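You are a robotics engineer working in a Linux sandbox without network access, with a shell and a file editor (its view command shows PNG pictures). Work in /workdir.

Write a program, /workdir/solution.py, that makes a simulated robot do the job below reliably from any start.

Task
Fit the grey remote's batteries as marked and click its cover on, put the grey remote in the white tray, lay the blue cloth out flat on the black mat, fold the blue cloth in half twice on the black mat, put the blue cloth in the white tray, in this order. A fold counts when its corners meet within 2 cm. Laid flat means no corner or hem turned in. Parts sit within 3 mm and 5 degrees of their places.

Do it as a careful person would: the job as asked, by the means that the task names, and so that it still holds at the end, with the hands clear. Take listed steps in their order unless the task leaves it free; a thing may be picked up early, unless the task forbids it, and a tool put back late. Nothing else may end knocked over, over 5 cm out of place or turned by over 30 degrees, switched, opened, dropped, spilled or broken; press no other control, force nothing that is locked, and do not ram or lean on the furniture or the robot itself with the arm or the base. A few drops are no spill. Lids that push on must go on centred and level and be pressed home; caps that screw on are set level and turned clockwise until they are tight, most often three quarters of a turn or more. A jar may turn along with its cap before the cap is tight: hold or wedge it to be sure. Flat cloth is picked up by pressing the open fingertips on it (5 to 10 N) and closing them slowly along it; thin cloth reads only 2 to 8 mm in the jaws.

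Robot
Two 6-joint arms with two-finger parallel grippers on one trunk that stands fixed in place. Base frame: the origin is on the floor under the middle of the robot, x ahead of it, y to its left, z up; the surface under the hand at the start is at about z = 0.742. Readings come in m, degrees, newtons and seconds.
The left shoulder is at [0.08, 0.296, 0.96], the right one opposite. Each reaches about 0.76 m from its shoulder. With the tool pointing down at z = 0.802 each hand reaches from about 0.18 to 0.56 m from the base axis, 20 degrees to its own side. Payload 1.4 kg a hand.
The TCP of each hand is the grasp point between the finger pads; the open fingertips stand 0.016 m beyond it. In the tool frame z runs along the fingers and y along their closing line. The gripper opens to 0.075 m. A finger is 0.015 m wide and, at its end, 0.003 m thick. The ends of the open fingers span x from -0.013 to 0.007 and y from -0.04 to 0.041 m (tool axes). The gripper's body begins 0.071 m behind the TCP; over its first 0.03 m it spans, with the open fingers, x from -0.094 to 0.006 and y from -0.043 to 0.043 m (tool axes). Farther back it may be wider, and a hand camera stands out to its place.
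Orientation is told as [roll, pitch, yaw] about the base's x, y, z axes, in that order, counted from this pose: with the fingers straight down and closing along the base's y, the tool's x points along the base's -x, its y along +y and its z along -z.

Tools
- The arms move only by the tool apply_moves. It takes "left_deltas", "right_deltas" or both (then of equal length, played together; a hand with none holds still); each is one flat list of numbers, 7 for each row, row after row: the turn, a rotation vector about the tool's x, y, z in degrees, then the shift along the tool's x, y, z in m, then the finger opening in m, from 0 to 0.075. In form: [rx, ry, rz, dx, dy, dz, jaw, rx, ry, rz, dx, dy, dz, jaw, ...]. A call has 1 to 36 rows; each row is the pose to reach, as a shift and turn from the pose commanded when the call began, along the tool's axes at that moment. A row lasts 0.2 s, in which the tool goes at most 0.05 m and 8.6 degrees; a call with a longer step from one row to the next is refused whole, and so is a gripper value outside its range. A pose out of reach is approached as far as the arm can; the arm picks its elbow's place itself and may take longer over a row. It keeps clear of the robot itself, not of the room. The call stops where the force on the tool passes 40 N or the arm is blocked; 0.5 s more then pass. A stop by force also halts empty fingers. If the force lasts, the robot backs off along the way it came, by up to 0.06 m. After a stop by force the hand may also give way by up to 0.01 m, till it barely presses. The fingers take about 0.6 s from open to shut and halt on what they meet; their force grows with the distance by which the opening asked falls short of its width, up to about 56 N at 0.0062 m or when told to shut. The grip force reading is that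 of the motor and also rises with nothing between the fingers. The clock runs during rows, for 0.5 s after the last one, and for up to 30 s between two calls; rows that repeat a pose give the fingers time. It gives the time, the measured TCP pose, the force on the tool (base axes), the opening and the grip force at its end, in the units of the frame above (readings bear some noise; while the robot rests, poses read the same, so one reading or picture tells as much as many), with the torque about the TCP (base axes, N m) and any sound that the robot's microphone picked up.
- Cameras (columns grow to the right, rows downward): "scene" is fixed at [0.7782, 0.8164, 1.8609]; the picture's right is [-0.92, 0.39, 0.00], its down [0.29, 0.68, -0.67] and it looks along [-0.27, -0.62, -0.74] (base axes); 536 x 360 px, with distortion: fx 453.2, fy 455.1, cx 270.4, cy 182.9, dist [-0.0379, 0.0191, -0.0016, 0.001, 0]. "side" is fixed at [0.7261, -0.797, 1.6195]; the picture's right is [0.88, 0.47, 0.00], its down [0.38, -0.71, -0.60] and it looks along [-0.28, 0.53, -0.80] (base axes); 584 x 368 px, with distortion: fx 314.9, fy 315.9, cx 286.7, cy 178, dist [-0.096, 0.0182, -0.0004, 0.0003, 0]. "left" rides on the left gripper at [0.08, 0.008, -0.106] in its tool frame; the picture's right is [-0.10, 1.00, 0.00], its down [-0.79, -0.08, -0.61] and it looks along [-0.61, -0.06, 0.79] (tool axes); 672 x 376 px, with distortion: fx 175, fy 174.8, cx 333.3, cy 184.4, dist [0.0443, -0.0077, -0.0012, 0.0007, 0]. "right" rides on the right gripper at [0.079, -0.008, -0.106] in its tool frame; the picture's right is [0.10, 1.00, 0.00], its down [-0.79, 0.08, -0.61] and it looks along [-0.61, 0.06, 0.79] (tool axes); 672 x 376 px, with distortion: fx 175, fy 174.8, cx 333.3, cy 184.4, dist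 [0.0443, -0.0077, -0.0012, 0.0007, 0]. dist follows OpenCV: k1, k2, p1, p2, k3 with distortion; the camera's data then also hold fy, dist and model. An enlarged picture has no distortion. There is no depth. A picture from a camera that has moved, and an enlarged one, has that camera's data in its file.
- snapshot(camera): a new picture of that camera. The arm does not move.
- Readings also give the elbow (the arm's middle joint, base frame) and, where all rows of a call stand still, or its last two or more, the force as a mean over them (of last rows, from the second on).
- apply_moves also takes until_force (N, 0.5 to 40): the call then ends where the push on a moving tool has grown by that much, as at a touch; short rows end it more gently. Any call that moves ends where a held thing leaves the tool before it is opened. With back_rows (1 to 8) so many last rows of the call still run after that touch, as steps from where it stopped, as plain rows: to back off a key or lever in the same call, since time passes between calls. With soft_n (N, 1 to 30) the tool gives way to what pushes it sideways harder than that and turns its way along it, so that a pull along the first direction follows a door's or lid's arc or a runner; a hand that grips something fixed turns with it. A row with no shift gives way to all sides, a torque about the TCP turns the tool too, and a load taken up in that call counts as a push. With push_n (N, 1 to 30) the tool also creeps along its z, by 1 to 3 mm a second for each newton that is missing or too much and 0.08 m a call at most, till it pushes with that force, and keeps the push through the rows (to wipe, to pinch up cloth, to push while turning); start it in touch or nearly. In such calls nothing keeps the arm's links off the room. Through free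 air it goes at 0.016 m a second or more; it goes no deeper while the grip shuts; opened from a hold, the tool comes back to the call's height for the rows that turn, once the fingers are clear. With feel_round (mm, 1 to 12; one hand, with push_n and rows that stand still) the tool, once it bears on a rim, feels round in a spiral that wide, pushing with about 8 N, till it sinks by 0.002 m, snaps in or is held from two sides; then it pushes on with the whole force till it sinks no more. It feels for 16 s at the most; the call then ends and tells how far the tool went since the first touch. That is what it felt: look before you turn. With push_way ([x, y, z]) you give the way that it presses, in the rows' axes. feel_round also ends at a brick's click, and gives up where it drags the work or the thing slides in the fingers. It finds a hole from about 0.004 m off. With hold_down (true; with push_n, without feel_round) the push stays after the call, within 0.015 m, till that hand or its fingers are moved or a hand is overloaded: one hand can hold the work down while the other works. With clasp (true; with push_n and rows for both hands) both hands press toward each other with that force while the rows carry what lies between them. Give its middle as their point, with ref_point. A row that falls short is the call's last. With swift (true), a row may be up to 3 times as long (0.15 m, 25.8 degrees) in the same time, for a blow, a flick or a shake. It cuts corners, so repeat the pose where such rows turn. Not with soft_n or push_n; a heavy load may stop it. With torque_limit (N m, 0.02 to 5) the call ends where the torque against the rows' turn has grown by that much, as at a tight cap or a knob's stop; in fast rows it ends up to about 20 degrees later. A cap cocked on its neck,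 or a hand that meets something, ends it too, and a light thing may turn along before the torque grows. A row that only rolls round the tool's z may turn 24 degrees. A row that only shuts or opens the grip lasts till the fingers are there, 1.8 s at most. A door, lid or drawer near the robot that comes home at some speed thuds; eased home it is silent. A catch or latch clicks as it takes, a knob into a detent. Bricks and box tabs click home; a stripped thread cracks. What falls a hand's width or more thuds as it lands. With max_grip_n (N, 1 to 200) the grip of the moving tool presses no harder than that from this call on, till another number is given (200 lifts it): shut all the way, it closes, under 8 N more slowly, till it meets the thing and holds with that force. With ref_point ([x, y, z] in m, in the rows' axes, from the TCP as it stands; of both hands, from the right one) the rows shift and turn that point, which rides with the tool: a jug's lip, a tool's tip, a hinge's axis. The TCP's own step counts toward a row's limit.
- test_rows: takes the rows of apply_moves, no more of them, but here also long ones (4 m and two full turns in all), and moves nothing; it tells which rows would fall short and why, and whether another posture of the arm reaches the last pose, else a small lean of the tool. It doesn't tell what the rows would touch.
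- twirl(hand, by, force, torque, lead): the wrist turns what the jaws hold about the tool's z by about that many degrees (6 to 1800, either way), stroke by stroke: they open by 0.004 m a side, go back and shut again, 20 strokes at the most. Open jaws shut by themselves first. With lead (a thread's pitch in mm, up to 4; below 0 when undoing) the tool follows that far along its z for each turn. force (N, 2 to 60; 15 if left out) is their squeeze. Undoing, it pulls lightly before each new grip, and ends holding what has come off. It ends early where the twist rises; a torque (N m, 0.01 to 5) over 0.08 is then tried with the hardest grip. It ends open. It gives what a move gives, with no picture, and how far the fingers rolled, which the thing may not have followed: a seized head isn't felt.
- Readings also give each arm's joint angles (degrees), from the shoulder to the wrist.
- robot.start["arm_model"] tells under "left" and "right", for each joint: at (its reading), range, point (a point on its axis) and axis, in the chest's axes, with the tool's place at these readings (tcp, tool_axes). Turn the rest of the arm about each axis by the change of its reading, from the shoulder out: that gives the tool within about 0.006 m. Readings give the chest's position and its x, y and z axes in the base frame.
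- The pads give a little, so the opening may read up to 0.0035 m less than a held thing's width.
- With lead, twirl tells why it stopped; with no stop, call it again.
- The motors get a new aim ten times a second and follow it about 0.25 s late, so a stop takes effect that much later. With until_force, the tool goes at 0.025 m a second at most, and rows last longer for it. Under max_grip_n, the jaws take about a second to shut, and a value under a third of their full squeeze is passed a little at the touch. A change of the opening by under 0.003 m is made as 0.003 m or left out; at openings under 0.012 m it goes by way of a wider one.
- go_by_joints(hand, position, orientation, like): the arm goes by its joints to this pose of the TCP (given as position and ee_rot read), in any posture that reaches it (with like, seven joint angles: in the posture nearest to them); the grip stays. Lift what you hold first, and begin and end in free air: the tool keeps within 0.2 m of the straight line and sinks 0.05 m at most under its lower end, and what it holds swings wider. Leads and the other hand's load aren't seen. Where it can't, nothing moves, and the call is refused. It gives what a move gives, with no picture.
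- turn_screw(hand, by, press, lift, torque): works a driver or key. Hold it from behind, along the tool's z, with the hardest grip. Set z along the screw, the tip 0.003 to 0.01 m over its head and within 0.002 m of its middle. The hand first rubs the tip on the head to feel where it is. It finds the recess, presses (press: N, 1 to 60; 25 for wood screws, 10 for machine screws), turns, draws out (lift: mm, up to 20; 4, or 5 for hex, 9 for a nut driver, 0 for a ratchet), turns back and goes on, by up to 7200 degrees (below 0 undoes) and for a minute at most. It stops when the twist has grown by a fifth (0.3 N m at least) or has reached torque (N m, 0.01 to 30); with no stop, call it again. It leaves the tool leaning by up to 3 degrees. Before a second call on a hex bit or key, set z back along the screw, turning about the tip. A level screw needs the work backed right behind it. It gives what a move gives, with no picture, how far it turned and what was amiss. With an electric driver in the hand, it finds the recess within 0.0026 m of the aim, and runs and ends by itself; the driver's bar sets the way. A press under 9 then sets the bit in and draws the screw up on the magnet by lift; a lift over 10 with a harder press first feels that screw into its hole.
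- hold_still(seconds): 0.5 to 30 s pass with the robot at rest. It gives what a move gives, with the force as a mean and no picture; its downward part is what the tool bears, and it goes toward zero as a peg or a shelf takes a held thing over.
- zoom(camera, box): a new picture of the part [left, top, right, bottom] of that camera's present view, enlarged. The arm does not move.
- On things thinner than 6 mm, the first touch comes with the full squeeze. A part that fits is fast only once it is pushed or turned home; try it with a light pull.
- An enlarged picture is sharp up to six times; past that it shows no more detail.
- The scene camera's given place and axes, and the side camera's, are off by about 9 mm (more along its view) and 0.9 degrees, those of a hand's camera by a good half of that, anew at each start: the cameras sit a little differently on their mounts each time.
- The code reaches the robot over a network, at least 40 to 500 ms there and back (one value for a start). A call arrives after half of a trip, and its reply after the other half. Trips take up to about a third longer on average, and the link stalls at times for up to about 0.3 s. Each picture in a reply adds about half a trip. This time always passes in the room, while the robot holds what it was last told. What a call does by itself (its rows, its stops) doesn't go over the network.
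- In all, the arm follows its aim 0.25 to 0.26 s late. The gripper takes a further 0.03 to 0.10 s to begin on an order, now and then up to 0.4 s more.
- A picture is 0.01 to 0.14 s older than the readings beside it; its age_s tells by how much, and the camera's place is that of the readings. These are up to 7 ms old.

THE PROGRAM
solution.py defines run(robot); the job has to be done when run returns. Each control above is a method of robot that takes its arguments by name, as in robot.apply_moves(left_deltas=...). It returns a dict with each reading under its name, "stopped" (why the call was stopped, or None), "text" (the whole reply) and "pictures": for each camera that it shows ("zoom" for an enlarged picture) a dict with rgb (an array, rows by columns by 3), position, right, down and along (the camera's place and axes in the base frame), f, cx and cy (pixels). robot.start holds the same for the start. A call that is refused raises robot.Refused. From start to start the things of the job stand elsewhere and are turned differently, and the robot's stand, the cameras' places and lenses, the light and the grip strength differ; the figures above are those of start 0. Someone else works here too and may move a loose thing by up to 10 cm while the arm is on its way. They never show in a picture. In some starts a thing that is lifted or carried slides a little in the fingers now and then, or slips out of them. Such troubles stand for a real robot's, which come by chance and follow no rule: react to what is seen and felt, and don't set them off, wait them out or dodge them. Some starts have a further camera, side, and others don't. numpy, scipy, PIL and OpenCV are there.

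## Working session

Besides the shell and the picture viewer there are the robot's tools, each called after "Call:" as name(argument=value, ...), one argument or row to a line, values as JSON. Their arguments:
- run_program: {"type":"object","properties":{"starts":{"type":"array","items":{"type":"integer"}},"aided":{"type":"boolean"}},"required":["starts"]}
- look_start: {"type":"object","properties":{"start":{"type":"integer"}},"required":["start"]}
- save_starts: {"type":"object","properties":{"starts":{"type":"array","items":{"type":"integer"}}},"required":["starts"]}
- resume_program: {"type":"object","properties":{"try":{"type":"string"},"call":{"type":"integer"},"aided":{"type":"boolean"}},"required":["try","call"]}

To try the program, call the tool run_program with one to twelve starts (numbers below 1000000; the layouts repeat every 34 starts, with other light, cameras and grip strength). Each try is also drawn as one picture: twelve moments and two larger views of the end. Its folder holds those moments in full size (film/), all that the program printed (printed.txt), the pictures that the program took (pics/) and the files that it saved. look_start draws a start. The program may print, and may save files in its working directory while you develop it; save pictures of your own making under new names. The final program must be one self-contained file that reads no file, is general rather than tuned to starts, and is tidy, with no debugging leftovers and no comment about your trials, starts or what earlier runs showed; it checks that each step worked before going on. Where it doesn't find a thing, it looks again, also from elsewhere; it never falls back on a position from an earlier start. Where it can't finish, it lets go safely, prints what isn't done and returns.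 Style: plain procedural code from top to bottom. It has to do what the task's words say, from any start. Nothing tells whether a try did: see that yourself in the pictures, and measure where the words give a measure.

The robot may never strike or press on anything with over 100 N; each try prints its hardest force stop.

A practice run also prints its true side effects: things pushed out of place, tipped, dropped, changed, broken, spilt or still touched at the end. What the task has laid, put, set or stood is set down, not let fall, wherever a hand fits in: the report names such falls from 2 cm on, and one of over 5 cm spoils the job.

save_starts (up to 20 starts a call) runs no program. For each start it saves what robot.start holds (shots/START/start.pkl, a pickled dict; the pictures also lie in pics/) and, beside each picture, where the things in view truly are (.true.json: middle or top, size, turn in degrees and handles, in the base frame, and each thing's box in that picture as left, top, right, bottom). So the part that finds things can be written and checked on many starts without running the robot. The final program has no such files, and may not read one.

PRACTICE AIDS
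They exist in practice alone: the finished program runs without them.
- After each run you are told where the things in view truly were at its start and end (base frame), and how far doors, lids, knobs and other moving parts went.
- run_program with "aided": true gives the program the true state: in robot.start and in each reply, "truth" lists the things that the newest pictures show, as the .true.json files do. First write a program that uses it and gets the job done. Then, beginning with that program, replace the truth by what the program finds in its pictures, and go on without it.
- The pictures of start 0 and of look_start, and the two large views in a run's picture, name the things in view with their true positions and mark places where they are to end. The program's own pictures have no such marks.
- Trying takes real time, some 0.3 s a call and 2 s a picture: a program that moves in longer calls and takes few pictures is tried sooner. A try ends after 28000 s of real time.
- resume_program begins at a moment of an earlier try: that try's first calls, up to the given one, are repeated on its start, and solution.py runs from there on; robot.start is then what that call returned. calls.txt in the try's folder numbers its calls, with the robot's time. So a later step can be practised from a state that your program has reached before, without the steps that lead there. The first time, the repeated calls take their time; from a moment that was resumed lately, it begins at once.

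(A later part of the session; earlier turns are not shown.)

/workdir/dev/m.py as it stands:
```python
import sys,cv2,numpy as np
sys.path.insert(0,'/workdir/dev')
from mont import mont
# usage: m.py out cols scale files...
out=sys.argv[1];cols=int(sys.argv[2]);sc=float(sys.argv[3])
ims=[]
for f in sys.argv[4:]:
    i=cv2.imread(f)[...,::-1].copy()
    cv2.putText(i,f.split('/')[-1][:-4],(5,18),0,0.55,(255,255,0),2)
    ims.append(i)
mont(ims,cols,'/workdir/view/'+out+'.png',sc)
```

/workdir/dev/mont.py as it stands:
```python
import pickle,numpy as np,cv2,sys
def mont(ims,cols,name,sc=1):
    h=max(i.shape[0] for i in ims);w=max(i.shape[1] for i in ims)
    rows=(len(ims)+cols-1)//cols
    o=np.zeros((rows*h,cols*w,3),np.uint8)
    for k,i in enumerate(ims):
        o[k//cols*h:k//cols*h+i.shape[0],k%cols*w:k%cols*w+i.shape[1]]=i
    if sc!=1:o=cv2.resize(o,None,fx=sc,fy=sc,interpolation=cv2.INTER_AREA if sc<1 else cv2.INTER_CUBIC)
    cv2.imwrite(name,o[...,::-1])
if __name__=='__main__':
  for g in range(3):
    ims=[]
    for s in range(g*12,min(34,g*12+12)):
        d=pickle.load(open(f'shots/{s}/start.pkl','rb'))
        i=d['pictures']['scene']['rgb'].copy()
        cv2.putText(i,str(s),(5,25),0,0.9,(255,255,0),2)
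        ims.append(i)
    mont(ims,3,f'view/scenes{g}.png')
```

```bash
cd /workdir; python3 dev/m.py a 4 0.5 runs/098_start22/m0{02,04,06,08,09,10,11,12}.png; tail -62 runs/098_start22/solution.py
```

```text
        for p in cloth.rim[::2]: cv2.circle(im,px(p),0,(255,255,255),-1)
        for k,v in enumerate(cloth.corners): cv2.circle(im,px(v.tip),2,(0,255,255),-1);cv2.putText(im,str(k),px(v.tip-.02*v.inward+[-.005,.005,0]),0,.45,(0,255,255),1)
        cv2.putText(im,'%.2f'%cloth.area+(' (%.2f)'%t[0]['lies_open'] if t else ''),(5,im.shape[0]-8),0,.6,(255,255,255),1)
    n=pic(im,'s');pickle.dump((cloth,tcorners() if t else None,t,S.mat,[SimpleNamespace(**{k:v for k,v in w.__dict__.items() if k!='shades'}) for w in views]),open('s%03d.sv'%n,'wb'))
    if cloth: DBG('SURVEY',n,'area %.2f'%cloth.area,[(k,round(v.angle),round(v.blunt*1000)) for k,v in enumerate(cloth.corners)])
def tc(tag):
    if not S.robot.truth: return
    look('scene');p=tcorners();c=truth('blue cloth')[0]
    DBG(tag,np.round(p*1000-[0,0,742]).astype(int).tolist(),'open',c['lies_open'],'top',round(c['top_z']*1000-742),'d',sorted(round(np.linalg.norm(p[i]-p[j])*1000) for i in range(4) for j in range(i)))
def old_state(robot,path,calls):
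    load_state(robot,path,calls);S.tint={n:np.ones(3,np.float32) for n in S.lens};S.heard=[];S.holds=[]
    for n in S.lens: learn_tint(look(n))
    S.table=within(S.mat,.3,.5)
LAST=[]
def scene(c,h=.16):
    if PEEK[0]: pic(shot('x','scene',c,h).rgb[...,::-1],'m')
def start_number(): return int(os.getcwd().split('start')[-1])
def bench(robot,run='086'):
    S.__dict__.update(pickle.load(open('/workdir/runs/%s_start%d/stowed.pkl'%(run,start_number()),'rb')));S.robot=Spy(robot,0)
    S.link={};note(robot.start);S.unsure=set(HANDS);S.holds=[];S.dice=np.random.default_rng(0);S.slack=.02
    S.jaw={h:min(gap(h),OPEN) for h in HANDS};S.goal={h:S.link[h].copy() for h in HANDS};S.command={h:S.motor[h].copy() for h in HANDS}
    forget_spreading()
P=SimpleNamespace(o=.045,inset=.014,d2=.035,o2=.04,d3=.024,k2=.006,apart=.01,n=18,beak=1)
def edge_point(hand, pose, guess, inward):
    rise(hand, MAT_Z + 0.07)
    travel(hand, above(hand, pose, guess), P.o, pause=1)
    points = blue_near(hand, guess, 0.04)
    lane = points[np.abs((points - guess) @ np.cross(inward, Z)) < 0.03]
    found = guess + np.percentile((lane - guess) @ inward, 1) * inward; mark(LAST[0], [guess, found])
    return found
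def flat_pose(point,yaw,lean): return by_tips(tool(at_height(point, MAT_Z) + 0.007 * abs(np.sin(np.radians(lean))) * (Z + way(yaw)), yaw, lean))
def halve(cloth, far):
    near, u = OTHER[far], SIDE[far]
    tips = four_corners(cloth)[1]; DBG('tips',np.round(tips*1000))
    ends = {near: (tips[0] + tips[1]) / 2, far: (tips[2] + tips[3]) / 2}
    yaw = heading(ends[far] - ends[near]); side = u * way(yaw + 90)
    def held(hand, point, roll):
        return reaching(hand, swung(by_tips(tool(point, yaw, 12 * (hand == near))), -roll * side))
    park(near); at = {}
    for hand, inward, inset in ((far, -way(yaw), .014), (near, way(yaw), P.inset)):
        lean = 12 * (hand == near)
        point = edge_point(hand, flat_pose(ends[hand] + inset * inward, yaw, lean), ends[hand], inward) + inset * inward
        if hand == near: DBG('apart', arms_apart({h: aim(h) for h in HANDS}), arms_apart({far: aim(far), near: flat_pose(point, yaw, lean)}))
        met = nip(hand, flat_pose(point, yaw, lean), P.o)
        DBG('met', np.round((met - point) * 1000)); S.holds.append(hand); at[hand] = point; tc('nipped')
        if hand == far:
            check_holds(go(far, held(far, at_height(point, MAT_Z + .025), 58), step=.012, pause=1)); scene(point)
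    def move(*stations, pause=1):
        paths = {h: line(h, [held(h, at_height(at[h] + along * side, MAT_Z + up), 58 * (h == far)) for along, up in stations], .015) for h in HANDS}
        check_holds(follow(together(paths), pause=pause)); DBG('apart', arms_apart({h: aim(h) for h in HANDS}))
    m=(at[far]+at[near])/2
    move((0, .05), (0, .165)); tc('hung'); scene(at_height(m,.82)); pic(shot('x','side',at_height(m,.82),.16).rgb[...,::-1],'m') if 'side' in S.lens else 0
    move((-.03, .16), (0, .135), (.06, .09)); tc('mid'); scene(m)
    move((.115, .045), (.145, .014)); tc('placed'); scene(m+.07*side)
    S.holds = []
    play({h: [S.command[h]] * 3 for h in HANDS}, {h: .022 for h in HANDS})
    follow(together({h: line(h, [held(h, at_height(at[h] + along * side, MAT_Z + up), 58 * (h == far)) for along, up in ((.165, .03), (.17, .09))], .015) for h in HANDS}), pause=1); tc('off')
@guard
def run(robot):
    bench(robot);cloth=survey();tc('now')
    halve(cloth,'right')
    cloth=survey();tc('now');scene(cloth.middle,.12)
```

View /workdir/view/a.png

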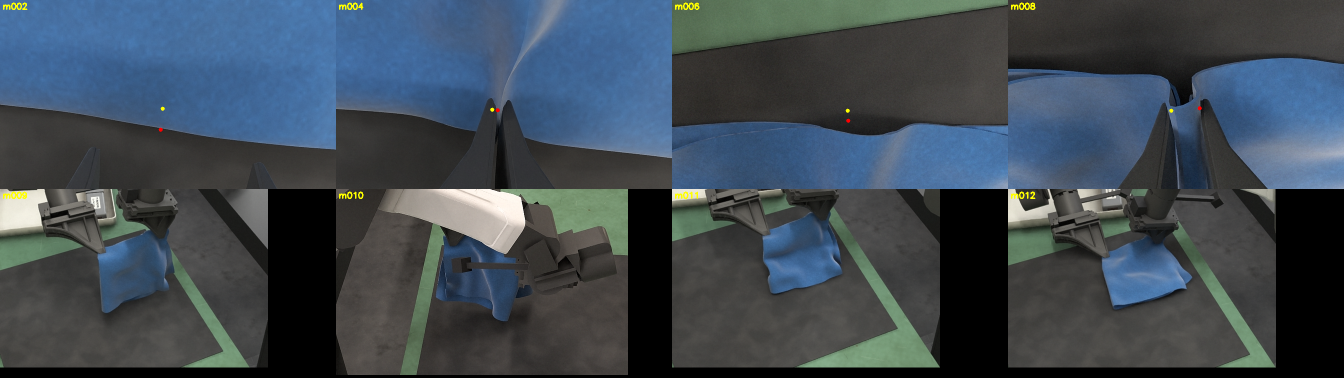

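```bash
cd /workdir; ls src dev; wc -l src/*.py; cat src/70_hold.py
```

```text
dev:
b.sh
c0.py
c1.py
cal0.pkl
cal1.pkl
cal1.py
cal2.pkl
cal2.py
cal3.py
calls.py
cl.py
dbg.py
e1.py
e10.py
e11.py
e12.py
e13.py
e14.py
e15.py
e16.py
e2.py
e3.py
e4.py
e5.py
e6.py
e7.py
e8.py
e9.py
full.py
fv.py
g.py
hd.py
kin.py
l.sh
l1.sh
l2.sh
l3.py
lib0.py
ll.sh
m.py
mm.sh
mont.py
off.py
old2_70_hold.txt
old2_80_cloth.txt
old_70_hold.txt
p.py
reach.py
src_1200
src_1330
src_1400
src_1540
sub.py
summ.py
sv.py
t.py
t10.py
t11.py
t12.py
t13.py
t14.py
t15.py
t16.py
t17.py
t18.py
t2.py
t3.py
t4.py
t5.py
t6.py
t7.py
t8.py
t9.py
v.sh
x.py
x1.py

src:
10_arm.py
20_motion.py
30_camera.py
40_parts.py
50_remote.py
60_see.py
70_hold.py
75_spread.py
80_cloth.py
90_run.py
   249 src/10_arm.py
   252 src/20_motion.py
   313 src/30_camera.py
   236 src/40_parts.py
   622 src/50_remote.py
   170 src/60_see.py
   289 src/70_hold.py
   202 src/75_spread.py
   173 src/80_cloth.py
    58 src/90_run.py
  2564 total
# ---------------------------------------------------------------- handling the cloth

OUTSIDE = 0.009  # to scoop up a hem, one fingertip comes down this far outside it and the other on the cloth
LAYER = 0.0008  # the height that each further layer adds under a fingertip
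LENGTH = 0.285  # the cloth hangs this far down from two hands that hold its hem


def tips_of(pose):
    return carry(pose, [0, 0, TIP])


def swung(pose, tilt):
    """A pose turned about its fingertips, so that they point along `tilt` by as many degrees more as it is long."""
    return shift(tips_of(pose)) @ twist(np.cross(tilt, Z)) @ shift(-tips_of(pose)) @ pose


def reaching(hand, pose, margin=2):
    """A pose swung outward as far as the arm's reach demands."""
    out = unit(at_height(tips_of(pose) - SHOULDER[hand], 0))
    enough = next((lean for lean in range(0, 121, 8) if room(hand, swung(pose, lean * out)) > margin), 0)
    options = (swung(pose, lean * out) for lean in range(max(enough - 7, 0), enough + 1))
    return next((option for option in options if room(hand, option) > margin), pose)


def leaning(hand, point, yaw, tilt=np.zeros(3)):
    """The pose with the fingertips at a point, as near to this yaw and tilt as the arm can."""
    azimuth = heading(point - SHOULDER[hand])
    return reaching(hand, swung(by_tips(tool(point, azimuth + np.clip(wrap(yaw - azimuth), -100, 100))), tilt), 5)


def arms_apart(poses):
    return apart(*(np.vstack(balls(hand, joints_for(hand, pose))) for hand, pose in poses.items()))


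def pinch_pose(hand, point, yaw):
    """The most upright pose of this yaw with both fingertips on the table about a point; None if there is none."""
    if abs(wrap(yaw - heading(point - SHOULDER[hand]))) < 110:
        for lean in sorted(range(-20, 55, 5), key=abs):
            pose = by_tips(tool(at_height(point, MAT_Z) + 0.007 * abs(np.sin(np.radians(lean))) * (Z + way(yaw)), yaw, lean))
            if reachable(hand, pose, 5):
                return pose
    return None


def scoop_at(corner, yaw, depth=0.031, opening=0.04, layers=1):
    """A way to take a corner: the fingers close along `inward`, on a line that passes `depth` behind its tip."""
    inward = way(yaw + 90) * np.copysign(1, way(yaw + 90) @ corner.inward)
    return SimpleNamespace(tip=corner.tip, behind=corner.inward, yaw=yaw, inward=inward, depth=depth, opening=opening, layers=layers)


def scoop_pose(hand, points, scoop):
    through = scoop.tip + scoop.depth * scoop.behind
    ahead, aside = (points - through) @ scoop.inward, (points - through) @ way(scoop.yaw)
    hem = ahead[(np.abs(aside) < 0.009) & (ahead > -scoop.depth - 0.015)].min(initial=0)
    return pinch_pose(hand, through + (hem - OUTSIDE + scoop.opening / 2) * scoop.inward, scoop.yaw)


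def check_holds(done):
    if min(gap(hand) for hand in S.holds) < 0.0008:
        raise Failed("the cloth slipped out of the fingers")
    if not done:
        raise Failed("an arm was stopped while it led the cloth")


def nip(hand, pose, opening, inward=np.zeros(3), layers=1):
    """Press the open fingertips on the table, close them slowly along it and lift what they have caught a little.

    The finger on the side `inward` pins the layers where it is, and the hand rolls so that the other one stays down
    on the table and takes them all along. Returns where the fingertips met, or None if they are empty."""
    def closed_to(jaw, up=0.0):
        roll = np.degrees(np.arctan(LAYER * (layers - 1) / max(jaw + 0.003, 0.016)))
        return reaching(hand, shift(inward * (opening - jaw) / 2 + up * Z) @ swung(pose, roll * inward))

    glide(hand, closed_to(opening, 0.06), opening)
    go(hand, closed_to(opening, 0.012), step=0.012, pause=1)
    settle(hand, closed_to(opening, 0.012), 0.002, 2, 0.004)
    if np.linalg.norm((tips_of(now(hand)) - tips_of(pose))[:2]) > 0.012:
        raise Failed(f"the {hand} hand cannot get at the cloth")
    go(hand, closed_to(opening, -0.003), step=0.005, pause=1); peek(hand)
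    press(hand, 8)
    start, bias = S.link[hand].copy(), 4.5; drifts = []
    origin = place(now(hand)) - place(closed_to(opening))
    for jaw in (*np.arange(opening - 0.006, 0.011, -0.006), 0.004, 0):
        push = bearing(hand, start, bias * inward - 8 * Z) - joints_for(hand, closed_to(opening))
        play({hand: [joints_for(hand, closed_to(jaw)) + push]}, {hand: jaw}, max_grip_n=200)
        drift = (place(now(hand)) - origin - place(closed_to(gap(hand)))) @ inward; drifts.append(round(drift * 1000, 1))
        bias = np.clip(4.5 - 600 * drift, 2, 8)
    grip(hand, 0, max_grip_n=45); off = (place(now(hand)) - place(closed_to(0))) * 1000
    met = tips_of(now(hand))
    press(hand, 0)
    go(hand, closed_to(0, 0.012), step=0.006)
    resync(hand); peek(hand); DBG('  nip', hand, opening, 'gap', gap(hand), 'in %.0f up %.0f' % (off @ inward, off[2]), drifts)
    return met if gap(hand) > 0.0008 else None


def above(hand, pose, subject, height=0.075):
    """A pose above a pinch from which the camera also sees the point `subject`."""
    backward = unit(at_height(pose[:3, 0], 0))
    return reaching(hand, shift(height * Z + max((subject - tips_of(pose)) @ backward - 0.012, 0) * backward) @ pose)


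def look_at_corner(hand, pose, tip, inward, leeway, reach=0.05, jaw=None):
    """Look closely at a corner from above a pose. Returns its tip and the cloth's points about it."""
    rise(hand, MAT_Z + 0.07)
    travel(hand, above(hand, pose, tip), jaw, pause=1)
    points = blue_near(hand, tip, reach)
    found = tip_of(points[np.linalg.norm(points - tip, axis=1) < 0.05], tip, inward); PEEK[0] and mark(LAST[0], [tip, found])
    if np.linalg.norm(found - tip) > leeway:
        raise Failed("the cloth has moved")
    return found, points


def take(hand, cloth, scoop, leeway=0.035):
    """Scoop up a corner, after a close look at where it lies by now. Returns how wide a hem the fingers hold."""
    points = cloth.points
    for _ in range(3):
        pose = scoop_pose(hand, points, scoop)
        if pose is None:
            break
        scoop.tip, points = look_at_corner(hand, pose, scoop.tip, scoop.behind, leeway, 0.04 + scoop.depth, scoop.opening)
        pose = scoop_pose(hand, points, scoop)
        met = None if pose is None else nip(hand, pose, scoop.opening, scoop.inward, scoop.layers)
        if met is not None:
            S.holds.append(hand)
            return (met - tips_of(pose)) @ scoop.inward + scoop.opening / 2 - OUTSIDE
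        scoop.opening, scoop.depth, leeway = min(scoop.opening + 0.01, OPEN), scoop.depth + 0.004, 0.04
    raise Failed("the cloth could not be pinched")


def station(point, height, facing, span=0.0, roll=0.0):
    """Where the cloth is held up: across the way `facing`, with the hands `span` apart and their tips swung that way by `roll`."""
    return np.r_[at_height(point, MAT_Z + height), facing, span, roll]


def hold_poses(row, hands):
    """The poses of the holding hands at a station. Two hands lean away from each other when they are close."""
    middle, facing, span, roll = row[:3], *row[3:]
    poses = {}
    for hand in hands:
        across = SIDE[hand] * way(facing + 90) * (len(hands) - 1)
        yaw = facing + 90 * SIDE[hand] * (1 if len(hands) == 1 else -1)
        for less in np.arange(roll, -1, -4):
            poses[hand] = leaning(hand, middle + across * span / 2, yaw, less * way(facing) - across * np.interp(span, (0.12, 0.27), (42, 0)))
            if reachable(hand, poses[hand], clear=0.019):
                break
    return poses


def start_leading(height, least_x=0.0):
    """Bring the holding hands into their carrying attitudes, at a height above where they stand."""
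    tips = np.array([fingertips(hand) for hand in HANDS if hand in S.holds])
    facing = heading(tips[0] - tips[-1]) - 90 if len(tips) > 1 else heading(aim(S.holds[0])[:3, 1]) - 90 - 90 * SIDE[S.holds[0]]
    S.station = station(np.maximum(tips.mean(0), [least_x, -1, 0]), height, wrap(facing), 0.95 * np.linalg.norm(tips[0] - tips[-1]))
    done = follow(together({hand: swing(hand, pose, step=0.02) for hand, pose in hold_poses(S.station, S.holds).items()}))
    check_holds(done)


def lead(*stations, step=0.025, pause=0):
    """Lead the held cloth through stations."""
    paths, start = {hand: [] for hand in S.holds}, S.station
    for goal in stations:
        goal = np.r_[goal[:3], start[3] + wrap(goal[3] - start[3]), goal[4:]]
        count = int(np.linalg.norm((goal - start) * [1, 1, 1, 0.004, 1, 0.002]) / step) + 1
        for row in np.linspace(start, goal, count + 1)[1:]:
            for hand, pose in hold_poses(row, S.holds).items():
                paths[hand] += track(hand, [pose])
        start = goal
    S.station = start
    check_holds(follow(paths, pause=pause))


def measured_span():
    return np.linalg.norm(tips_of(now("left")) - tips_of(now("right")))


def stretch():
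    """Draw the hands apart till the cloth holds them back, and return the span at which it is just taut."""
    for span in np.arange(S.station[4] + 0.015, 0.43, 0.018):
        lead(np.r_[S.station[:4], span, 0], pause=1)
        if measured_span() < span - 0.012:
            break
    DBG('   span', round(measured_span(), 3))
    return measured_span() - 0.004


def let_go(backward=1):
    """Open the fingers a little and draw them off, away from the cloth, so that the hem unrolls."""
    back = -backward * way(S.station[3])
    ways = [hold_poses(np.r_[S.station[:3] + far * back + up * Z, S.station[3:5], part * S.station[5]], S.holds)
            for far, up, part in ((0.015, 0.012, 1), (0.02, 0.06, 0.5))]
    hands, S.holds = S.holds, []
    play({hand: [S.command[hand]] * 2 for hand in hands}, {hand: max(gap(hand) + 0.012, 0.016) for hand in hands})
    follow(together({hand: swing(hand, *(poses[hand] for poses in ways), step=0.012) for hand in hands}))


def give_up_holds():
    """After a mishap: lower what is still held onto the mat, let go and lift the hands clear."""
    S.holds = [hand for hand in S.holds if gap(hand) > 0.0008]
    try:
        height = max([fingertips(hand)[2] - MAT_Z for hand in S.holds], default=0)
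        if height > 0.04:
            for hand in set(HANDS) - set(S.holds):
                rise(hand, 0.9)
                park(hand)
            start_leading(height)
            lead(station(work_middle(), height, *S.station[3:5]), station(work_middle(), 0.03, *S.station[3:5]))
    except Failed as trouble:
        print(trouble)
    S.holds = []
    play({hand: [S.command[hand]] * 2 for hand in HANDS}, {hand: 0.04 for hand in HANDS})
    for hand in sorted(HANDS, key=lambda hand: -fingertips(hand)[2]):
        rise(hand, 0.8)


def splay(hand, pose):
    """Flatten the ridge that a pinch has left: press on either side of it and open the fingers."""
    glide_or_fail(hand, shift(0, 0, 0.05) @ pose, shift(0, 0, 0.015) @ pose, jaw=0.03, step=0.012, pause=1)
    glide_or_fail(hand, pose, step=0.005, pause=1)
    press(hand, 7)
    play({hand: [S.command[hand]] * 10}, {hand: np.linspace(0.03, OPEN, 10)})
    unpin(hand)


def slanted(hand, point, height, lean=45):
    """A pose in which the hand leans back toward its shoulder, out of the other one's way."""
    out = heading(point - SHOULDER[hand])
    return leaning(hand, at_height(point, MAT_Z + height), out, lean * way(out))


def glide_or_fail(hand, *poses, **options):
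    if not go(hand, *poses, **options):
        raise Failed(f"the {hand} hand was stopped on the cloth")


def pin(hand, point):
    """Hold the cloth down with the closed fingertips."""
    rise(hand, MAT_Z + 0.06)
    glide(hand, slanted(hand, point, 0.06), 0)
    glide_or_fail(hand, slanted(hand, point, 0.001), step=0.008, pause=1)
    if not press(hand, 10):
        press(hand, 7)


def unpin(hand, height=0.08):
    press(hand, 0)
    rise(hand, MAT_Z + height)


def stroking(hand, point, along, depth=0.003):
    """The pose in which the closed fingertips bear lightly on a point, broadside to the way `along`."""
    azimuth = heading(point - SHOULDER[hand])
    return leaning(hand, at_height(point, MAT_Z - depth), azimuth + wrap(heading(along) + 90 - azimuth, 180))


def touch_down(hand, pose):
    glide(hand, reaching(hand, shift(0, 0, 0.045) @ pose), 0)
    glide_or_fail(hand, shift(0, 0, 0.017) @ pose, step=0.012)
    glide_or_fail(hand, pose, step=0.005, pause=1)


def stroke(hand, start, end):
    """Draw the closed fingertips over the cloth, from one pose on the mat to another."""
    touch_down(hand, start)
    glide_or_fail(hand, end, step=0.007)
    rise(hand, MAT_Z + 0.05)


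def slide_top(hand, point, by):
    """Take the uppermost layer along under the closed fingertips."""
    touch_down(hand, stroking(hand, point, by, 0.007))
    goal = tips_of(now(hand)) + by
    for _ in range(3):
        rest_of_way = at_height(goal - tips_of(now(hand)), 0)
        if np.linalg.norm(rest_of_way) < 0.0015:
            break
        glide_or_fail(hand, shift(rest_of_way) @ aim(hand), step=0.003, pause=1)
    DBG('  slid', hand, np.round(by[:2] * 1000), 'rest', np.round((goal - tips_of(now(hand)))[:2] * 1000))
    unpin(hand, 0.05); tc('slid')


def see_top(hand, corner, ways):
    """Look for the uppermost layer's tip at a corner whose hems run the two `ways`, the first away from the robot."""
    rise(hand, MAT_Z + 0.05)
    glide(hand, leaning(hand, at_height(corner + 0.05 * ways[0], MAT_Z + 0.05), heading(ways[0])), OPEN, pause=2)
    view = look_closely(hand, square(corner + 0.018 * (ways[0] + ways[1]), 0.04))
    tip = top_tip(view, corner, ways); keep_top(view, corner, ways, tip)
    return tip
```

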